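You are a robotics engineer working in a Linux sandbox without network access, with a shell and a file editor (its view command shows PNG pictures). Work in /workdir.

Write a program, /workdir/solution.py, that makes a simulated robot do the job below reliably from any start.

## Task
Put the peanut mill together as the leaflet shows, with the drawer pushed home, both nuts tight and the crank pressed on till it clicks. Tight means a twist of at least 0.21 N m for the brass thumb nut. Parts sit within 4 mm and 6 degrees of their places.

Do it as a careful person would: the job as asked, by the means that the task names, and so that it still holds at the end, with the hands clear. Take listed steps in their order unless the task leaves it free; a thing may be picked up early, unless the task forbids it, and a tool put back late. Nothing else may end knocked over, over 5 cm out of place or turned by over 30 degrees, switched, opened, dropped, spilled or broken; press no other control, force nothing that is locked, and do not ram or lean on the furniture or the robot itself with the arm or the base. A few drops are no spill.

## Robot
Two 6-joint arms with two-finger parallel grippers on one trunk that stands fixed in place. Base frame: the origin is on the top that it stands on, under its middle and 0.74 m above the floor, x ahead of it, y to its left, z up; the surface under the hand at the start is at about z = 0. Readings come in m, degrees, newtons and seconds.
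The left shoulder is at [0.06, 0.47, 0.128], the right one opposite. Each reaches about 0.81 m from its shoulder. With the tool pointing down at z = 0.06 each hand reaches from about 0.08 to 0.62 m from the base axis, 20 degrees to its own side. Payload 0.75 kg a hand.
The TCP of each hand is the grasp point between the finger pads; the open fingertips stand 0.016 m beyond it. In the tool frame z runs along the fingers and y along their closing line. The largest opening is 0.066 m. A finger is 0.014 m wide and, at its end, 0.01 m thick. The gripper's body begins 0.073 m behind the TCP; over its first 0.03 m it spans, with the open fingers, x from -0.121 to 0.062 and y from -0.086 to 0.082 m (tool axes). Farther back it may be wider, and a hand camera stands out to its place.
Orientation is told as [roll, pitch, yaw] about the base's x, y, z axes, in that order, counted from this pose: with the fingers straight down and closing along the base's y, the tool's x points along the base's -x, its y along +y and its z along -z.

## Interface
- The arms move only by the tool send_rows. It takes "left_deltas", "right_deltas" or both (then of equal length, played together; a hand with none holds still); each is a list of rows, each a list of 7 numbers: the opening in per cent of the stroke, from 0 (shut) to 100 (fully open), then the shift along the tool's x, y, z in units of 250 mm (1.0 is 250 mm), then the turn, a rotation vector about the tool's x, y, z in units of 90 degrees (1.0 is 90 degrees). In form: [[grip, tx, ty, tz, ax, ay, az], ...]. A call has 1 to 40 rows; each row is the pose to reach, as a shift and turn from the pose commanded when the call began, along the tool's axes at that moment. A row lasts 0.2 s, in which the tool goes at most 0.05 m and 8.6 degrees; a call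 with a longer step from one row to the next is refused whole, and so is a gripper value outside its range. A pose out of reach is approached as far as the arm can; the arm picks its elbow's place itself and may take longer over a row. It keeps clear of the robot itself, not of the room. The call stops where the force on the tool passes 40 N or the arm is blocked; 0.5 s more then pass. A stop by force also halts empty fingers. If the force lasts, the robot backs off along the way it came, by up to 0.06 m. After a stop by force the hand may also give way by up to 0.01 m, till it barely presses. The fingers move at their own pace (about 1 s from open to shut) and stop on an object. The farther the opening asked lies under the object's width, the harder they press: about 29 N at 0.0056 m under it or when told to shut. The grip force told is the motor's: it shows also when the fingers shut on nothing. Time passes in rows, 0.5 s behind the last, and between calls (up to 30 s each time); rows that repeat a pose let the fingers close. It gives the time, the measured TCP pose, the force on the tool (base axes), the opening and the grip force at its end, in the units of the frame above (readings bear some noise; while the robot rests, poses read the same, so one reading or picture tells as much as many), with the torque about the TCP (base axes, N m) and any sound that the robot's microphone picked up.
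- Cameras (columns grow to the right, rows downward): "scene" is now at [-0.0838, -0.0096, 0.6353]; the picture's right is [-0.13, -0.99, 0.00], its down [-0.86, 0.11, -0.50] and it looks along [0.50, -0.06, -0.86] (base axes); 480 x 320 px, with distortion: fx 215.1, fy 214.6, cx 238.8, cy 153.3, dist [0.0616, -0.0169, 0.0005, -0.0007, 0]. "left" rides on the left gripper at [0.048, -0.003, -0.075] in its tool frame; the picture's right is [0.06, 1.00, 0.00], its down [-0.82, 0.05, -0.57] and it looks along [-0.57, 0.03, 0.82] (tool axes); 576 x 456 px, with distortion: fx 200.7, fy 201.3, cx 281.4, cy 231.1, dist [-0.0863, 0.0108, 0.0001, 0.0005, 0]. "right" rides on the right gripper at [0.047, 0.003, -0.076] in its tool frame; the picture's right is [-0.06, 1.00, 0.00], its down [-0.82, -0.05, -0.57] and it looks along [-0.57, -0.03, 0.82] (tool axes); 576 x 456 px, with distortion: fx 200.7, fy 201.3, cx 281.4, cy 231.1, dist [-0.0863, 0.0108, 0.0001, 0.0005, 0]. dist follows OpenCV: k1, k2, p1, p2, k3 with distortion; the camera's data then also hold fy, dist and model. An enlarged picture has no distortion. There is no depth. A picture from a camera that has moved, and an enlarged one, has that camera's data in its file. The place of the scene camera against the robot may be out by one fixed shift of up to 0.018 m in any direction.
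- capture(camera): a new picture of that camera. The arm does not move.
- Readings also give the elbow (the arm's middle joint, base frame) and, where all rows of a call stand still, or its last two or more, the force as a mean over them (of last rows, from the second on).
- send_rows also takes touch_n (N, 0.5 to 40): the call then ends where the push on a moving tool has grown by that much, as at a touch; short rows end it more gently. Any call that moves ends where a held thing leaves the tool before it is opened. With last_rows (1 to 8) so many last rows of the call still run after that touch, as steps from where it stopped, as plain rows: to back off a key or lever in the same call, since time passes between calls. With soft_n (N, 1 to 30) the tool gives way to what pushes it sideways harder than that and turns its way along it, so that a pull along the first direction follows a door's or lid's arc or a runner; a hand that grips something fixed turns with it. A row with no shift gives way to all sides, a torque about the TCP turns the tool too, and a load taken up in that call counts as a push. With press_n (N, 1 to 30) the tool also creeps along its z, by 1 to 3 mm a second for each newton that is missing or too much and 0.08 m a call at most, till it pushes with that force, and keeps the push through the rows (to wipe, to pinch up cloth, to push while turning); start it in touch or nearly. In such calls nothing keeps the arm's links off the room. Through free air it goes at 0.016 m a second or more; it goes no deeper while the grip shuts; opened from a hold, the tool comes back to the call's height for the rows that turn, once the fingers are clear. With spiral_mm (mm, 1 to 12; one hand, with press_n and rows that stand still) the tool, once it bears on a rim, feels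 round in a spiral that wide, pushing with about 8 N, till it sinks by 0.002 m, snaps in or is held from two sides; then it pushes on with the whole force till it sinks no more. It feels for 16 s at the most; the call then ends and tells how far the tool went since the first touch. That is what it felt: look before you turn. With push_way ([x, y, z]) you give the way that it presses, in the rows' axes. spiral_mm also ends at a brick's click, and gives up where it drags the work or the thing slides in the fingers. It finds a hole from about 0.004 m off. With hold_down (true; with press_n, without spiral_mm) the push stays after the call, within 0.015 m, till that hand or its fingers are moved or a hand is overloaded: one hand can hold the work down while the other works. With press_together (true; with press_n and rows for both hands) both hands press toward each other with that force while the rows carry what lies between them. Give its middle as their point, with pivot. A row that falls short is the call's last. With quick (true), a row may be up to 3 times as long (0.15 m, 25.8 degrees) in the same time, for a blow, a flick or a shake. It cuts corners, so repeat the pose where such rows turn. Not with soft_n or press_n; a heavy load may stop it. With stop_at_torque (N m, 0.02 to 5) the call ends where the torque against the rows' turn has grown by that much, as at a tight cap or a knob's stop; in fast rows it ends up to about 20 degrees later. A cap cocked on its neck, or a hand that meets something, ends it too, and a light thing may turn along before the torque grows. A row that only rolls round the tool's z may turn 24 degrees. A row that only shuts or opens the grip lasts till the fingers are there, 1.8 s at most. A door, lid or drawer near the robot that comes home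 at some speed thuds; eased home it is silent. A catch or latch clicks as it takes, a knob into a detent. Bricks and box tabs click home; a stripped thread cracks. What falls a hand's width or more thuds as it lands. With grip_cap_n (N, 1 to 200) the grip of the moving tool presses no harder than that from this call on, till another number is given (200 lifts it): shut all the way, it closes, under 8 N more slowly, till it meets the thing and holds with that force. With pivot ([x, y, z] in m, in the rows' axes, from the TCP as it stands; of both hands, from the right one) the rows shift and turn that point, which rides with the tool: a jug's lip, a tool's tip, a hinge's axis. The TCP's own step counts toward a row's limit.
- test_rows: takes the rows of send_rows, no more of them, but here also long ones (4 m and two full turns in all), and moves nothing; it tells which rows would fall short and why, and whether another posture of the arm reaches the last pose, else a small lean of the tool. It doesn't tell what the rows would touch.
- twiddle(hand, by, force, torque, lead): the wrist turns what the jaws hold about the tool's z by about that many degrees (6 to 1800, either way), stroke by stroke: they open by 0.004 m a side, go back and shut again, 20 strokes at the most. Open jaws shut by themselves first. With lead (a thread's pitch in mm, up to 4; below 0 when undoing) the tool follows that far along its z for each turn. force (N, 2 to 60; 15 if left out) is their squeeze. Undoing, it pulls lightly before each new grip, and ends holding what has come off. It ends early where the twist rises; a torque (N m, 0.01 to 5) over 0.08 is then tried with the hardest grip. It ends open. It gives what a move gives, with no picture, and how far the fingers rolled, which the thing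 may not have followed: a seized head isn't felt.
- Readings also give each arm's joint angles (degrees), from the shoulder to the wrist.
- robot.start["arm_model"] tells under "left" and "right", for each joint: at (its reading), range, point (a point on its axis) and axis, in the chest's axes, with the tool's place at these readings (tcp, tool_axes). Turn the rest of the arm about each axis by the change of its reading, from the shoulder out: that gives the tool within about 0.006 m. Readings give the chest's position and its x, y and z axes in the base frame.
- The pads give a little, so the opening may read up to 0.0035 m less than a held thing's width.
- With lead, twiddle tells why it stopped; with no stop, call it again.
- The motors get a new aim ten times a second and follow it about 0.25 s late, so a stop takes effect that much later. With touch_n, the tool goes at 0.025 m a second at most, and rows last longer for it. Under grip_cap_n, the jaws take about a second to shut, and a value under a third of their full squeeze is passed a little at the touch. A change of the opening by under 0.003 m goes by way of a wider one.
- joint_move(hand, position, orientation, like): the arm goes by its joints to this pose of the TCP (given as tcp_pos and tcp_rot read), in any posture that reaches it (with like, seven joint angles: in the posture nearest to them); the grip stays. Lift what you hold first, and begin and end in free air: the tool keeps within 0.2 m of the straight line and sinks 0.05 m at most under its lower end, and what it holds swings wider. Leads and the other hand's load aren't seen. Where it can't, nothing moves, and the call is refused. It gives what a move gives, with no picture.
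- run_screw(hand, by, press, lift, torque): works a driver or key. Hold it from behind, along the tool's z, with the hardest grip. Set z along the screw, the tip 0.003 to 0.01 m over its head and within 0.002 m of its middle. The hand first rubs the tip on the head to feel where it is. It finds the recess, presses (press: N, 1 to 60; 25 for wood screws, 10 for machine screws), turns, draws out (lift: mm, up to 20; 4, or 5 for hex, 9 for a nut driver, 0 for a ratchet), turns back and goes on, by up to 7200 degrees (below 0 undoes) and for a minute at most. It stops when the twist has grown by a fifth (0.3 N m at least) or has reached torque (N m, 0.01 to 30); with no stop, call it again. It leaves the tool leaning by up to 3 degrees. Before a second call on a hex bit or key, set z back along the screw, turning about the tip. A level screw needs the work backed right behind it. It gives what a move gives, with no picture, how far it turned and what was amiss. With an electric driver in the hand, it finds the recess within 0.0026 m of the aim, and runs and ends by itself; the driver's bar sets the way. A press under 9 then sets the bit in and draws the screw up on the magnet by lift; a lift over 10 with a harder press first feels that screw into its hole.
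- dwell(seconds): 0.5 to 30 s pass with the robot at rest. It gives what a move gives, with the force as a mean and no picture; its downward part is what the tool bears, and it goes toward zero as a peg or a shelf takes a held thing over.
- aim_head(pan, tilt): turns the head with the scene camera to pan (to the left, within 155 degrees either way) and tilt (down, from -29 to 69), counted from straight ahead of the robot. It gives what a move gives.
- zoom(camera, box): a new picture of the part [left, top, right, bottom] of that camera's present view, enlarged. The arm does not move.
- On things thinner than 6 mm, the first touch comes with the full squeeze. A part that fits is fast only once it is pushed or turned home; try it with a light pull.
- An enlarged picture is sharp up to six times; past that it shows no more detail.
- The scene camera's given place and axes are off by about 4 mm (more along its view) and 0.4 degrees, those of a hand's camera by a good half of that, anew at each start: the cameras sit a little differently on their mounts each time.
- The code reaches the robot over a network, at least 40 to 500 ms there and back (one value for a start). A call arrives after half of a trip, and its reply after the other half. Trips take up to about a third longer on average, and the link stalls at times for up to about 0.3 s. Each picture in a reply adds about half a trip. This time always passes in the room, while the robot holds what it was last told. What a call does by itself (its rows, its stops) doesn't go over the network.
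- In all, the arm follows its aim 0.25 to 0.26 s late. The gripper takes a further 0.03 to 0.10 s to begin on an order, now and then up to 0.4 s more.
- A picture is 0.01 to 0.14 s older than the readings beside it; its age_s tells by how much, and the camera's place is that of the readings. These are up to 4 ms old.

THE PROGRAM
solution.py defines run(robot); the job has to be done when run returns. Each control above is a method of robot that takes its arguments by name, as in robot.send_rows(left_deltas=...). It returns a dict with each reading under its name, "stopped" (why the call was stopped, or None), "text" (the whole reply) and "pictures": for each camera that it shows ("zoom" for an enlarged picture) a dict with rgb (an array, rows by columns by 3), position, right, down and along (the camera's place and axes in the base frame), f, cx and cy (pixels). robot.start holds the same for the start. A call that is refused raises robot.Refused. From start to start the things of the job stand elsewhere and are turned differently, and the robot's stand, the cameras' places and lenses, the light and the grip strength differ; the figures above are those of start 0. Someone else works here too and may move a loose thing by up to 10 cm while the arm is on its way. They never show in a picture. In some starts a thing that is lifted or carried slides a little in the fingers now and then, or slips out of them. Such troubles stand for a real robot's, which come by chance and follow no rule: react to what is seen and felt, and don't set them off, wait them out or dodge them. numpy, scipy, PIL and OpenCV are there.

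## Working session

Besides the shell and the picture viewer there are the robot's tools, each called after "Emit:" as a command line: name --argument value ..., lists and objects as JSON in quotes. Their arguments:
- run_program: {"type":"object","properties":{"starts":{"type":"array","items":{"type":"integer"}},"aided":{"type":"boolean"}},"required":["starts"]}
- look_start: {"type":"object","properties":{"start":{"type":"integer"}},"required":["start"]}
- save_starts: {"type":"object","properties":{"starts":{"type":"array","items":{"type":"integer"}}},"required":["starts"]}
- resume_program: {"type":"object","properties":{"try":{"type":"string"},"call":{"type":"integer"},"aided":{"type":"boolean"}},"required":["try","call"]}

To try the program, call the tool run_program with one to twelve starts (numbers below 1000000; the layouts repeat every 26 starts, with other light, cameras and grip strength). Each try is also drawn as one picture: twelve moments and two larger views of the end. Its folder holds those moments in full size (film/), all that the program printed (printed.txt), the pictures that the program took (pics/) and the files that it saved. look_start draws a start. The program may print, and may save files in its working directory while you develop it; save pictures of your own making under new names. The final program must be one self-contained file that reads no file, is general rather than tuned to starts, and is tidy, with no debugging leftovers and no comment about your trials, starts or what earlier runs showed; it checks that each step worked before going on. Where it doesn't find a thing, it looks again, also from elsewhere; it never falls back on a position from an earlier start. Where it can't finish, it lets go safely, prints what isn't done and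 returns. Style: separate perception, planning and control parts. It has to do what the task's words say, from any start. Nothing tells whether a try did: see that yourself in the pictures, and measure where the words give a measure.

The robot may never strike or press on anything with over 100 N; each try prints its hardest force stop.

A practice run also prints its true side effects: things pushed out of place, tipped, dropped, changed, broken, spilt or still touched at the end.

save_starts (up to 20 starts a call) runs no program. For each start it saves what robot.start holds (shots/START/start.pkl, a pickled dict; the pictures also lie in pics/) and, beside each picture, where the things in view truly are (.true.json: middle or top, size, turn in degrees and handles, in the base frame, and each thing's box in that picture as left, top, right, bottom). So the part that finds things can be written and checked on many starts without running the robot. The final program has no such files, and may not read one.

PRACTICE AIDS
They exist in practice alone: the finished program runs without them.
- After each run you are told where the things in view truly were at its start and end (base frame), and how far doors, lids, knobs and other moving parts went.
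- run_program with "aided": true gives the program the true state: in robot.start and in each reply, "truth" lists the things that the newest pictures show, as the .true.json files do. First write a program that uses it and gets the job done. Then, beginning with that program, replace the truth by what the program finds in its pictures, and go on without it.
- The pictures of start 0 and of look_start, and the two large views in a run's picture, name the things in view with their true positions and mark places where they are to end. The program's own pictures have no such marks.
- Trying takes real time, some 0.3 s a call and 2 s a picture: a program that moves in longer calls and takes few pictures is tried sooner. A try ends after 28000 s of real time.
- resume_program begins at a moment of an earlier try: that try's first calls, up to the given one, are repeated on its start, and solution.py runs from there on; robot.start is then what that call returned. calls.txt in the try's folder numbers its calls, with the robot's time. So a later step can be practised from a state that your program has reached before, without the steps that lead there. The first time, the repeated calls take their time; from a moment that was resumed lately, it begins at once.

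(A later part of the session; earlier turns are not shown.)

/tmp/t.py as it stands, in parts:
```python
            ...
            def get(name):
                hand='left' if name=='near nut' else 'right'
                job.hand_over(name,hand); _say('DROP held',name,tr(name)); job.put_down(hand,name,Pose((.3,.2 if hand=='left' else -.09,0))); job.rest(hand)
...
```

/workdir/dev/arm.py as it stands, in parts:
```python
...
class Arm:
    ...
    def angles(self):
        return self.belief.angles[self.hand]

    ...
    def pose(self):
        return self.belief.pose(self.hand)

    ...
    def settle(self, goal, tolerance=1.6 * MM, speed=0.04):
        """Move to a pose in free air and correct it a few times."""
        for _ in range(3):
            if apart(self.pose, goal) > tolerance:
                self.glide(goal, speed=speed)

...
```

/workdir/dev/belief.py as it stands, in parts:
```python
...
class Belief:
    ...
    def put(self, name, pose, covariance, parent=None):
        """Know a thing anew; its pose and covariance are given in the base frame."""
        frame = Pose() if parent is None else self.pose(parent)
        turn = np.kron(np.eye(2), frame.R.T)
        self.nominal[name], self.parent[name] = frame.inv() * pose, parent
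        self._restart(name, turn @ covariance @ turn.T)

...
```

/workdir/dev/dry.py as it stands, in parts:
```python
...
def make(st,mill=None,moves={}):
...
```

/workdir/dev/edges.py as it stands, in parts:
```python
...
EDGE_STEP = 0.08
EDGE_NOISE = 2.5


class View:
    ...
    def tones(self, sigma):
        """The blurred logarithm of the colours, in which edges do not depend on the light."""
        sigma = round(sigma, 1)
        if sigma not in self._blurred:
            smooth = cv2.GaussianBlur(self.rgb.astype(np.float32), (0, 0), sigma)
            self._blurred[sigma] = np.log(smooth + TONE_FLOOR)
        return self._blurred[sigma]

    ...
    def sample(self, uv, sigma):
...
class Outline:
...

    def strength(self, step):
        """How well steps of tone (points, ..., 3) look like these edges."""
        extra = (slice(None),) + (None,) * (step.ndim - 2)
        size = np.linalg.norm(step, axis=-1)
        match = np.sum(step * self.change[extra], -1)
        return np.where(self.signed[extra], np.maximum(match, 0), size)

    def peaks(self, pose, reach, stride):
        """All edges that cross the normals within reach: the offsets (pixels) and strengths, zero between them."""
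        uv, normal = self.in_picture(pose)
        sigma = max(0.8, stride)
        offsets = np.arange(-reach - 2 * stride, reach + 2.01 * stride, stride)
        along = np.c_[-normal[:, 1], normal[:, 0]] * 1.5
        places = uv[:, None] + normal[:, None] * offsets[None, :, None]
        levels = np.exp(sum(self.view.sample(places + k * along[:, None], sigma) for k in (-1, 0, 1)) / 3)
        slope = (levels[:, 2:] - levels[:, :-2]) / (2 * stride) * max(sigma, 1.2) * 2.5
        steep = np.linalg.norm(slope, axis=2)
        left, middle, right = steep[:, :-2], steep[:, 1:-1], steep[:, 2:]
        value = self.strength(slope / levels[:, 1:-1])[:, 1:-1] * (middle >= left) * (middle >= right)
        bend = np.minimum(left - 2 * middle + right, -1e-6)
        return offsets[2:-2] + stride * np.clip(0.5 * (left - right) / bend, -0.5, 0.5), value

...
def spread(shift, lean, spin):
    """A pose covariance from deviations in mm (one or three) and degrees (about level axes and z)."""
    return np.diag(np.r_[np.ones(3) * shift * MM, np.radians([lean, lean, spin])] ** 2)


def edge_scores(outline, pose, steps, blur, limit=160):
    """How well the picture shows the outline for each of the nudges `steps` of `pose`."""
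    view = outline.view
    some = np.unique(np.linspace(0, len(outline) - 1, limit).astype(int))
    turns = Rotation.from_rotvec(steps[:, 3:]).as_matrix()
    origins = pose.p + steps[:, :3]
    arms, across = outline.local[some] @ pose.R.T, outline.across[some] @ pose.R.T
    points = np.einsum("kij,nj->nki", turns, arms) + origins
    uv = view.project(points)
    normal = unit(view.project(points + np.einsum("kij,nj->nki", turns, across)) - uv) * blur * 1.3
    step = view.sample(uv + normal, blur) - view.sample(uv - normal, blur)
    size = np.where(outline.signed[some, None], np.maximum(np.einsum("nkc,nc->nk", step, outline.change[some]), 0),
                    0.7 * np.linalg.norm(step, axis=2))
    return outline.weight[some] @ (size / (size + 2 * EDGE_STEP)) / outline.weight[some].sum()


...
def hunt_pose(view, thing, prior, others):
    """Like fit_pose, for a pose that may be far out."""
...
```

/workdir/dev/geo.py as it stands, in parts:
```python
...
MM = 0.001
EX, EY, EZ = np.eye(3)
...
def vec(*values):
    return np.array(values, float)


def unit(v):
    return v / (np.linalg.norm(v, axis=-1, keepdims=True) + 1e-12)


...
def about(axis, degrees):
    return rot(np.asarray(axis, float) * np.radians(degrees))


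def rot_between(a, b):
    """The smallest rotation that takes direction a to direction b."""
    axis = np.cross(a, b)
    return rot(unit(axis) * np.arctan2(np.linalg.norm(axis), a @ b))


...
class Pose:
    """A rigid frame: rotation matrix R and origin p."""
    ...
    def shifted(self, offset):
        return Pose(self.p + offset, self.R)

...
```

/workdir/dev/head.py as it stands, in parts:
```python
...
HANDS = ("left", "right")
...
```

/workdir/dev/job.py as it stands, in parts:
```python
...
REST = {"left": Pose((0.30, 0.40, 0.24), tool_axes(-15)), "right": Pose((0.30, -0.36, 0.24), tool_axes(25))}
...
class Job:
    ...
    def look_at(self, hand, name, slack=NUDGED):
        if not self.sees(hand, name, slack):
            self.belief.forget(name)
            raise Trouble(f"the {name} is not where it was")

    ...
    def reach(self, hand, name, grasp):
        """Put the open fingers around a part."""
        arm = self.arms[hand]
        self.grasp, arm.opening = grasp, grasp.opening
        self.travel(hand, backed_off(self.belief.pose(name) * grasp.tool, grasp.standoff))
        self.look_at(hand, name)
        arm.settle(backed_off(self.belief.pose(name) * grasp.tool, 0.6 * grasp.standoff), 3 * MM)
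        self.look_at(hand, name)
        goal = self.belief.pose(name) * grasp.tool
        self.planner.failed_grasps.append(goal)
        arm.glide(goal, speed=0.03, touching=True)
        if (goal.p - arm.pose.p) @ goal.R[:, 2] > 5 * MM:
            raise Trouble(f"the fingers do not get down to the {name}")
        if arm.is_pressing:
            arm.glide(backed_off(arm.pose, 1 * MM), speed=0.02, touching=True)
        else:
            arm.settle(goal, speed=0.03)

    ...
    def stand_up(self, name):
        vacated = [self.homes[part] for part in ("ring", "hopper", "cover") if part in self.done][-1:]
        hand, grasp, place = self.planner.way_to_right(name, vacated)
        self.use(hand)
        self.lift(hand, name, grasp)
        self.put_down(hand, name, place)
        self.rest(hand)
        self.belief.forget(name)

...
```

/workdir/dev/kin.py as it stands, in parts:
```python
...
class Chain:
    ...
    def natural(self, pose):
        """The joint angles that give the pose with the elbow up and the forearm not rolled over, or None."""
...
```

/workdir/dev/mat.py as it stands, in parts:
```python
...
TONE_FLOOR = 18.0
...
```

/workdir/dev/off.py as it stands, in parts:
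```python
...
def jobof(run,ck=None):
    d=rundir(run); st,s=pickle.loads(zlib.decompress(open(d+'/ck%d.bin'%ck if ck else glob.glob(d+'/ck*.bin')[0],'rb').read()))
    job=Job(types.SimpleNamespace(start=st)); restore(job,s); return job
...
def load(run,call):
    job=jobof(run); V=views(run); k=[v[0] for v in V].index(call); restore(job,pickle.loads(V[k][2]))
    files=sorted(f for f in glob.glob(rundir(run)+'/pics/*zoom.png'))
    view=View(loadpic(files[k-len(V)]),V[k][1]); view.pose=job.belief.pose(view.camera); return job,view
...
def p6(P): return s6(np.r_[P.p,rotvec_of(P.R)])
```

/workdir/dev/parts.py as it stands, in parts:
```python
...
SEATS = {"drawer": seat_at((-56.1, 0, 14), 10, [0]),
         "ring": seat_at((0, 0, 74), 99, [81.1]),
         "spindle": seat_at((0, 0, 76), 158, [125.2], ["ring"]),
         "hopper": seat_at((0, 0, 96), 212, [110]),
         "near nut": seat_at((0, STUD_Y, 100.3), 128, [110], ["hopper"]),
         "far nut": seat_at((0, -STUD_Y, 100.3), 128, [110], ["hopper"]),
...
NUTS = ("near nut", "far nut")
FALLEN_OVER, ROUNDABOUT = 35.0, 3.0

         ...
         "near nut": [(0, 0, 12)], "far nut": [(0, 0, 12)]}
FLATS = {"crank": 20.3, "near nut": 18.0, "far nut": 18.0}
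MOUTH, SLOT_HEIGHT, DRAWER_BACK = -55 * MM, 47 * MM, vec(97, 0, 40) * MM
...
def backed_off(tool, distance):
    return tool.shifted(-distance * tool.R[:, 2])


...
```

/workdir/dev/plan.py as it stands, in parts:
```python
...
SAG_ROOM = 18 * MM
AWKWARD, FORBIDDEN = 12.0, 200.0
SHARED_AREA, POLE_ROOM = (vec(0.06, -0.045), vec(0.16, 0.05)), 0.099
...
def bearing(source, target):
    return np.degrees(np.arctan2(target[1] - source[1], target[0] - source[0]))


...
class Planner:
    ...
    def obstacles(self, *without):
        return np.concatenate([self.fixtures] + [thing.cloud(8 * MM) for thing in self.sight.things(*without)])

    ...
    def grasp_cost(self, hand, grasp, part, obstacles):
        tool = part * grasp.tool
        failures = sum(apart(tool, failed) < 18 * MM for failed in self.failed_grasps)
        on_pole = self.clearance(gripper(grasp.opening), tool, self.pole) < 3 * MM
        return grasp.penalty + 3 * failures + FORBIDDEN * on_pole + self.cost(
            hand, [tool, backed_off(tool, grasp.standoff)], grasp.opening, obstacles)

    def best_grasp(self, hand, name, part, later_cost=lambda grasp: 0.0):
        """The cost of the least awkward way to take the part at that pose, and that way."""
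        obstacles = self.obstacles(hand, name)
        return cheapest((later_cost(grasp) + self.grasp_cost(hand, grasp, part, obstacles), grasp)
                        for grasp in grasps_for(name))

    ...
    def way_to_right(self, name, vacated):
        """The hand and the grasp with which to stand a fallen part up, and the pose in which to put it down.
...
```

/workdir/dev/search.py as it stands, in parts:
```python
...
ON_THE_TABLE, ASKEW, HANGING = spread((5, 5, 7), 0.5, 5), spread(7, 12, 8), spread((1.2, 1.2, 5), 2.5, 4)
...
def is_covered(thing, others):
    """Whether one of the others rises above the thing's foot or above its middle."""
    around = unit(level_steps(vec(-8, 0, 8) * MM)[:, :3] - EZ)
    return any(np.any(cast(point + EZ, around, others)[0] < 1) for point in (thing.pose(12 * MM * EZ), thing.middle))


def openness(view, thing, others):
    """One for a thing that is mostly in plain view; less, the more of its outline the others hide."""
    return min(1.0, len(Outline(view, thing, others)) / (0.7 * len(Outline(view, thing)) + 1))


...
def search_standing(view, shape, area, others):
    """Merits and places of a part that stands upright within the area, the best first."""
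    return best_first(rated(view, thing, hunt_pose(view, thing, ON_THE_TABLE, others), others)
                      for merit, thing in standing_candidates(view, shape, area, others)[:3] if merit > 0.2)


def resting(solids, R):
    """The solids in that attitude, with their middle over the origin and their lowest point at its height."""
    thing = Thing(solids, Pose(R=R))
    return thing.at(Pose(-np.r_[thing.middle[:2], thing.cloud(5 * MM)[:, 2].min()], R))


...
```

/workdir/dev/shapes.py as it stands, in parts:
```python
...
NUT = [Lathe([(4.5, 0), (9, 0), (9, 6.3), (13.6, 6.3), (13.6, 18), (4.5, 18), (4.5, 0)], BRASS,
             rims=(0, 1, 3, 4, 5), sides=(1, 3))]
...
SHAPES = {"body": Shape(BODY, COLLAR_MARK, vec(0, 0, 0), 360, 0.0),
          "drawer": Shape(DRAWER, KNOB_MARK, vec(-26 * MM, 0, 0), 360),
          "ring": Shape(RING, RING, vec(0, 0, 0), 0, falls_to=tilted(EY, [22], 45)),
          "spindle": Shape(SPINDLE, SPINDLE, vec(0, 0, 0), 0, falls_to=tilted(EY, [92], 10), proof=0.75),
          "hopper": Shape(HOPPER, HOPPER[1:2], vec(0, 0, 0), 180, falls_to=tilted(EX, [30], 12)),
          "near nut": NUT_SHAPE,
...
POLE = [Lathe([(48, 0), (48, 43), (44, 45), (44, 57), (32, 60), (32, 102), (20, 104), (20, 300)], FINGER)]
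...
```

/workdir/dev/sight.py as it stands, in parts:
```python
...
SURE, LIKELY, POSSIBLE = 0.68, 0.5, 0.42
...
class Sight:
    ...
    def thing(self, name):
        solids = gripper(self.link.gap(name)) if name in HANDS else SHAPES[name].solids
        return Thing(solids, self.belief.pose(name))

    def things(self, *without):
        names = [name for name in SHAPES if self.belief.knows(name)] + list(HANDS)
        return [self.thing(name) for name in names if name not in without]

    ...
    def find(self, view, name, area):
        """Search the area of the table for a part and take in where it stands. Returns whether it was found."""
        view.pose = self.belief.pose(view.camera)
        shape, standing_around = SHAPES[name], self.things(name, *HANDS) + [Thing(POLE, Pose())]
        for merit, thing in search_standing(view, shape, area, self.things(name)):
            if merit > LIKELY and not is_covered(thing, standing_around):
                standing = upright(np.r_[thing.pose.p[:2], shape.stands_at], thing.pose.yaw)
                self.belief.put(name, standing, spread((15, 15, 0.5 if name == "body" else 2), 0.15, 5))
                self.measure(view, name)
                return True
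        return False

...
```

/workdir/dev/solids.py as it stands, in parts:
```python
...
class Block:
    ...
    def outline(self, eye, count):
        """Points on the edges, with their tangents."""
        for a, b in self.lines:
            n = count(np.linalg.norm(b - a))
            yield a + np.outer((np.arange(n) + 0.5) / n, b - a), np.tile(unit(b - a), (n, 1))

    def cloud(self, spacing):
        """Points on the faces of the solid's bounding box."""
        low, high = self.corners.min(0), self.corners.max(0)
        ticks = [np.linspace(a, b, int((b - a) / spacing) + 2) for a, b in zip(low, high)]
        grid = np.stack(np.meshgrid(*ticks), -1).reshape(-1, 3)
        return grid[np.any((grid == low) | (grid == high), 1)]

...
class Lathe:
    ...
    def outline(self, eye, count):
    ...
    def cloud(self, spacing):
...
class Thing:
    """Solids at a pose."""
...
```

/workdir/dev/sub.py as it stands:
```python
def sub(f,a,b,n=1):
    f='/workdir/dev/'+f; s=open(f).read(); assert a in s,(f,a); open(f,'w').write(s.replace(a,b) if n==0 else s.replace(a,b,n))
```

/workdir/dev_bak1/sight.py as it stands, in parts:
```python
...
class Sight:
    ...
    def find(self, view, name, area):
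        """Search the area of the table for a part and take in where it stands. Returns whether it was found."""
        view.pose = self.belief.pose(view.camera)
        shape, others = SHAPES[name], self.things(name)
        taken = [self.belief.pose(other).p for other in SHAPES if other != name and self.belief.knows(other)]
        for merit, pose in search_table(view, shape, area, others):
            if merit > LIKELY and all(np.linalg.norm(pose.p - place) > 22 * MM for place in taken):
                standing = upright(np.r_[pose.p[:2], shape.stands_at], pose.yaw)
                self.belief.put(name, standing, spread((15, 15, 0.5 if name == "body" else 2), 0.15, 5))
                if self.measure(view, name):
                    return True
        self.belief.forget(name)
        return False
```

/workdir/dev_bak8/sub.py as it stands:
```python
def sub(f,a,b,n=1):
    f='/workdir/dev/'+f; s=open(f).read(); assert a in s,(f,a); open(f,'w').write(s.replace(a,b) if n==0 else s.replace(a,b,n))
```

View /tmp/m.png

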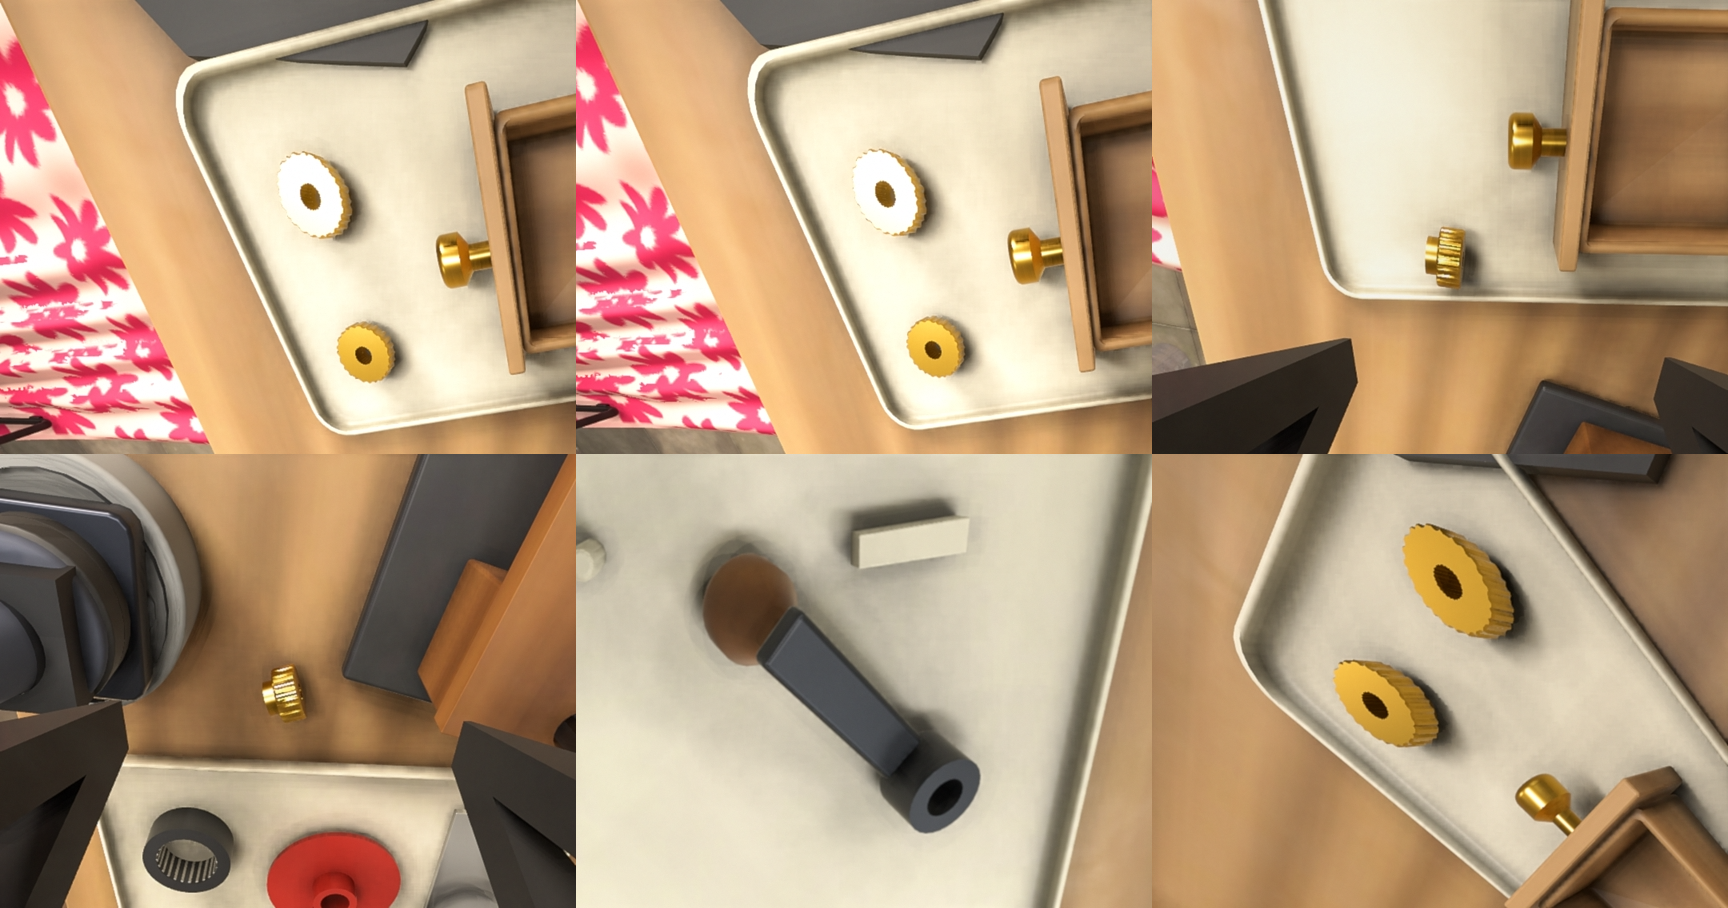

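```bash
cd /workdir/dev; export OMP_NUM_THREADS=1 OPENBLAS_NUM_THREADS=1; cat > /tmp/g.py <<'E'
import sys; sys.path.insert(0,"/workdir/dev")
from off import *
for run,c,at in (('048_start64',31,(.056,.327,.004)),('048_start64',57,(.057,.326,.004))):
    job,v=load(run,c); oth=job.sight.things('near nut'); print(v.rgb[180:200,290:296].reshape(-1,3).min(0),v.rgb[180:200,290:296].reshape(-1,3).mean(0), v.rgb[280:290,280:290].reshape(-1,3).mean(0))
    for P in (Pose(at),Pose(vec(*at)+.018*EZ,about(EY,180))):
        f=hunt_pose(v,Thing(NUT,P),ASKEW,oth); print(c,'%.2f/%d'%(f.support,f.count),p6(f.pose))
job=jobof('048_start63',191); print('false crank cost',job.planner.best_grasp('right','crank',job.belief.pose('crank'))[0])
E
python3 /tmp/g.py; python3 - <<'E'
from sub import sub
sub('edges.py','''EDGE_NOISE = 2.5
''','''EDGE_NOISE = 2.5
GLARE = np.log(247 + TONE_FLOOR)
''')
sub('edges.py','''    def strength(self, step):
        """How well steps of tone (points, ..., 3) look like these edges."""
        extra = (slice(None),) + (None,) * (step.ndim - 2)
        size = np.linalg.norm(step, axis=-1)
        match = np.sum(step * self.change[extra], -1)
        return np.where(self.signed[extra], np.maximum(match, 0), size)

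''','')
sub('edges.py','''        levels = np.exp(sum(self.view.sample(places + k * along[:, None], sigma) for k in (-1, 0, 1)) / 3)
''','''        tones = sum(self.view.sample(places + k * along[:, None], sigma) for k in (-1, 0, 1)) / 3
        levels = np.exp(tones)
''')
sub('edges.py','''        value = self.strength(slope / levels[:, 1:-1])[:, 1:-1] * (middle >= left) * (middle >= right)
''','''        step = (slope / levels[:, 1:-1])[:, 1:-1]
        coloured = self.signed & (tones.min(2).max(1) < GLARE)
        value = np.where(coloured[:, None], np.maximum(np.einsum("nkc,nc->nk", step, self.change), 0),
                         np.linalg.norm(step, axis=2)) * (middle >= left) * (middle >= right)
''')
sub('edges.py','''        """All edges that cross the normals within reach: the offsets (pixels) and strengths, zero between them."""''',
'''        """All edges that cross the normals within reach: the offsets (pixels) and strengths, zero between them.

        An edge counts as far as the tone changes in the expected way; next to glare any change counts.
        """''')
sub('edges.py','''    step = view.sample(uv + normal, blur) - view.sample(uv - normal, blur)
    size = np.where(outline.signed[some, None], np.maximum(np.einsum("nkc,nc->nk", step, outline.change[some]), 0),
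                    0.7 * np.linalg.norm(step, axis=2))
''','''    ahead, behind = view.sample(uv + normal, blur), view.sample(uv - normal, blur)
    step = ahead - behind
    coloured = outline.signed[some, None] & (np.maximum(ahead[..., 2], behind[..., 2]) < GLARE)
    size = np.where(coloured, np.maximum(np.einsum("nkc,nc->nk", step, outline.change[some]), 0),
                    0.7 * np.linalg.norm(step, axis=2))
''')
sub('edges.py','(tones.min(2).max(1) < GLARE)','(tones[..., 2].max(1) < GLARE)')
E
grep -n "strength(" *.py; python3 /tmp/g.py
```

```text
[253 253 253] [254.74 254.79 254.74] [250.67 241.32 213.99]
31 0.36/75 [ 57.7 326.8   4.1] [-0.3 -1.4 -0. ]
31 0.24/102 [ 55.8 326.2  22.2] [   0.  -179.8   -5. ]
[253 254 253] [254.82 254.8  254.72] [254.35 248.96 221.87]
57 0.32/75 [ 58.4 325.5   3.9] [-0.  -0.9  0. ]
57 0.25/102 [ 56.7 324.9  22.5] [  -0.  -179.6   -4.2]
[253 253 253] [254.74 254.79 254.74] [250.67 241.32 213.99]
31 0.55/75 [ 57.8 327.7   3.9] [ 3.1 -0.2  0. ]
31 0.42/102 [ 55.9 327.2  22.7] [   0.  -179.8    1.7]
[253 254 253] [254.82 254.8  254.72] [254.35 248.96 221.87]
57 0.58/75 [ 58.4 325.3   3.1] [-0.7 -1.  -0. ]
57 0.46/103 [ 58.4 325.5  24.2] [   0.  -174.2    1. ]Traceback (most recent call last):
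  File "/tmp/g.py", line 7, in <module>
    job=jobof('048_start63',191); print('false crank cost',job.planner.best_grasp('right','crank',job.belief.pose('crank'))[0])
  File "/workdir/dev/off.py", line 15, in jobof
    d=rundir(run); st,s=pickle.loads(zlib.decompress(open(d+'/ck%d.bin'%ck if ck else glob.glob(d+'/ck*.bin')[0],'rb').read()))
                                                     ~~~~^^^^^^^^^^^^^^^^^^^^^^^^^^^^^^^^^^^^^^^^^^^^^^^^^^^^^^^^^^^^^
FileNotFoundError: [Errno 2] No such file or directory: '/workdir/runs/048_start63/ck191.bin'
Traceback (most recent call last):
  File "/tmp/g.py", line 7, in <module>
    job=jobof('048_start63',191); print('false crank cost',job.planner.best_grasp('right','crank',job.belief.pose('crank'))[0])
  File "/workdir/dev/off.py", line 15, in jobof
    d=rundir(run); st,s=pickle.loads(zlib.decompress(open(d+'/ck%d.bin'%ck if ck else glob.glob(d+'/ck*.bin')[0],'rb').read()))
                                                     ~~~~^^^^^^^^^^^^^^^^^^^^^^^^^^^^^^^^^^^^^^^^^^^^^^^^^^^^^^^^^^^^^
FileNotFoundError: [Errno 2] No such file or directory: '/workdir/runs/048_start63/ck191.bin'
```

```bash
cd /workdir/dev; export OMP_NUM_THREADS=1 OPENBLAS_NUM_THREADS=1; python3 - <<'E'
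from sub import sub
sub('parts.py','FALLEN_OVER, ROUNDABOUT = 35.0, 3.0','FALLEN_OVER, ROUNDABOUT = 35.0, 8.0')
sub('plan.py','AWKWARD, FORBIDDEN = 12.0, 200.0','AWKWARD, FORBIDDEN = 12.0, 45.0')
sub('job.py','''        vacated = [self.homes[part] for part in ("ring", "hopper", "cover") if part in self.done][-1:]
        hand, grasp, place = self.planner.way_to_right(name, vacated)
''','''        hand, grasp, place = self.planner.way_to_right(name, [self.homes[part] for part in ROOM_LEFT_BY[name]])
''')
sub('parts.py','''FLATS = {''','''ROOM_LEFT_BY = {"spindle": ["ring"], "crank": ["cover"], "near nut": ["drawer", "hopper"], "far nut": ["drawer", "hopper"]}
FLATS = {''')
sub('sight.py','''        for merit, thing in search_standing(view, shape, area, self.things(name)):
            if merit > LIKELY and not is_covered(thing, standing_around):
''','''        for merit, thing in search_standing(view, shape, area, others):
            if merit * openness(view, thing, others) > LIKELY and not is_covered(thing, standing_around):
''')
sub('sight.py','''        shape, standing_around = SHAPES[name], self.things(name, *HANDS) + [Thing(POLE, Pose())]
''','''        shape, others = SHAPES[name], self.things(name)
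        standing_around = self.things(name, *HANDS) + [Thing(POLE, Pose())]
''')
sub('job.py','''        self.look_at(hand, name)
        arm.settle(backed_off(self.belief.pose(name) * grasp.tool, 0.6 * grasp.standoff), 3 * MM)
        self.look_at(hand, name)
        goal = self.belief.pose(name) * grasp.tool
        self.planner.failed_grasps.append(goal)
''','''        self.planner.tried_grasps.append(self.belief.pose(name) * grasp.tool)
        self.look_at(hand, name)
        arm.settle(backed_off(self.belief.pose(name) * grasp.tool, 0.6 * grasp.standoff), 3 * MM)
        self.look_at(hand, name)
        goal = self.belief.pose(name) * grasp.tool
''')
E
sed -i 's/failed_grasps/tried_grasps/g' plan.py job.py; grep -n "tried_grasps" *.py; grep -n -A4 "^def apart" geo.py; grep -n "homes" job.py
cat > /tmp/s2.py <<'E'
import sys; sys.path.insert(0,"/workdir/dev"); from dry import *
from multiprocessing import Pool
ORDER=list(SEATS)
def f(seed):
    name=sys.argv[1]; r=np.random.default_rng(seed); job=make(int(r.integers(13))); b=job.belief
    for h in HANDS: b.angles[h]=job.link.chains[h].natural(REST[h])
    job.calibrated=set(HANDS); home=job.sight.thing(name).middle
    for n in ORDER[:ORDER.index(name)]:
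        job.homes[n]=b.pose(n).p; b.put(n,b.pose('body')*SEATS[n].place,spread(1,1,1),'body'); job.done.append(n)
    job.homes[name]=b.pose(name).p
    while True:
        R=about(EZ,r.uniform(0,360) if name!='crank' else r.normal(0,35))@about(EY,{'crank':r.choice([-81,81]),'spindle':94}.get(name,r.choice([90,90,90,180])))
        xy=home[:2]+r.normal(0,.025,2)+(vec(.03,.03) if name=='spindle' else 0); P=resting(SHAPES[name].solids,R).pose.shifted(np.r_[xy,.004]); c=Thing(SHAPES[name].solids,P).cloud(.01)
        O=job.planner.obstacles(name); 
        if np.linalg.norm(c[:,None]-O[None],axis=2).min()>.006: break
    t=time.time(); s=''
    try:
      for k in range(4):
        b.put(name,P,spread(1,1,1))
        hand,g,place=job.planner.way_to_right(name,[job.homes[p] for p in ROOM_LEFT_BY[name]]); obs=job.planner.obstacles(name,*HANDS)
        s+=' | %s%s %.0f: %.1f+%.1f at %s lean %.0f/%.0f'%(hand[0],' SHIFT'*(g.penalty>0),P.lean,job.planner.grasp_cost(hand,g,P,obs)-g.penalty,job.planner.grasp_cost(hand,g,place,obs)-g.penalty,(place.p[:2]*1000).round(),180-(P*g.tool).lean,180-(place*g.tool).lean)
        P=place
        if P.lean<35: break
        if 'nut' in name and P.lean<130: P=Pose(P.p,rot_between(P.R[:,2],unit(P.R[:,2]*vec(1,1,0)))@P.R)
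    except Trouble as e: s+=str(e)
    return '%d %s %.0f: %s %.0fs'%(seed,(xy*1000).round(),bearing((0,0),R[:,2]),s,time.time()-t)
with Pool(2) as p:
    for s in p.imap(f,range(int(sys.argv[2]))): print(s,flush=True)
E
python3 /tmp/s2.py "far nut" 14
```

```text
job.py:161:        self.planner.tried_grasps.append(self.belief.pose(name) * grasp.tool)
job.py:183:        self.planner.tried_grasps.clear()
plan.py:63:        self.pole, self.tried_grasps = Thing(POLE, Pose()).cloud(10 * MM), []
plan.py:106:        failures = sum(apart(tool, failed) < 18 * MM for failed in self.tried_grasps)
79:def apart(a, b):
80-    """How far two poses are apart (m), a turn counting by its effect at 40 mm."""
81-    return np.linalg.norm(a.minus(b) * vec(1, 1, 1, 0.04, 0.04, 0.04))
82-
83-
19:        self.grasp, self.taken_from, self.homes = None, None, {}
186:            self.homes.setdefault(name, self.taken_from.p)
253:        hand, grasp, place = self.planner.way_to_right(name, [self.homes[part] for part in ROOM_LEFT_BY[name]])
0 [123. 276.] 97:  | l SHIFT 90: 0.0+0.0 at [218. 310.] lean 0/0 | l 90: 0.1+0.2 at [206. 306.] lean 32/45 101s
1 [115. 295.] -18:  | l 90: 0.1+0.2 at [227. 309.] lean 32/45 75s
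2 [-14. 293.] 107:  | l SHIFT 90: 0.0+0.0 at [141. 284.] lean 0/0 | l 90: 0.1+0.2 at [133. 284.] lean 32/45 106s
3 [ 33. 237.] 85:  | l SHIFT 90: 0.0+0.0 at [140. 282.] lean 0/0 | l 90: 0.1+0.2 at [133. 284.] lean 32/45 107s
4 [134. 226.] -176:  | l 180: 0.0+6.4 at [187. 309.] lean 22/55 | l 90: 0.0+0.2 at [197. 314.] lean 32/45 99s
5 [ 23. 294.] -69:  | l 90: 0.1+1.1 at [ 98. 302.] lean 32/45 80s
6 [ 55. 267.] 124:  | l 180: 0.0+6.4 at [131. 279.] lean 22/55 | l 90: 0.0+0.2 at [143. 281.] lean 32/45 110s
7 [ 46. 254.] -37:  | l 90: 1.7+0.1 at [142. 310.] lean 45/32 48s
8 [109. 209.] -5:  | l 90: 0.7+0.2 at [197. 314.] lean 32/45 71s
9 [ 74. 271.] 103:  | l SHIFT 90: 0.0+0.0 at [149. 284.] lean 0/0 | l 90: 0.1+0.2 at [143. 281.] lean 32/45 105s
10 [ 54. 242.] 75:  | l 180: 0.0+6.6 at [121. 282.] lean 22/55 | l 90: 0.0+0.2 at [133. 284.] lean 32/45 119s
Still running in the background as job /tmp/bash_jobs.1000/21f2a4fe9fc7 (pid 6149).
```

```bash
ps aux | grep -v grep | grep python | head; cd /workdir; ls; wc -l dev/*.py
```

```text
dev
dev_bak1
dev_bak2
dev_bak3
dev_bak4
dev_bak5
dev_bak6
dev_bak7
dev_bak8
lg
mont.py
pics
runs
shots
solution.py
start0
   176 dev/arm.py
    36 dev/base0.py
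   104 dev/belief.py
    13 dev/build.py
    42 dev/bundle.py
    27 dev/cal_body.py
    34 dev/cal_dr.py
    47 dev/cal_fing.py
    42 dev/cal_parts.py
    43 dev/calib.py
   136 dev/devtail.py
    67 dev/dry.py
    56 dev/dv.py
   263 dev/edges.py
    15 dev/fake.py
    85 dev/geo.py
    21 dev/head.py
   524 dev/job.py
    58 dev/kin.py
    35 dev/link.py
    49 dev/mat.py
    35 dev/off.py
   158 dev/parts.py
   213 dev/plan.py
   131 dev/search.py
   107 dev/shapes.py
   137 dev/sight.py
   143 dev/solids.py
     2 dev/sub.py
    15 dev/t_search.py
    31 dev/trial_drop.py
    51 dev/trial_rounds.py
    22 dev/trial_topple.py
  2918 total
```

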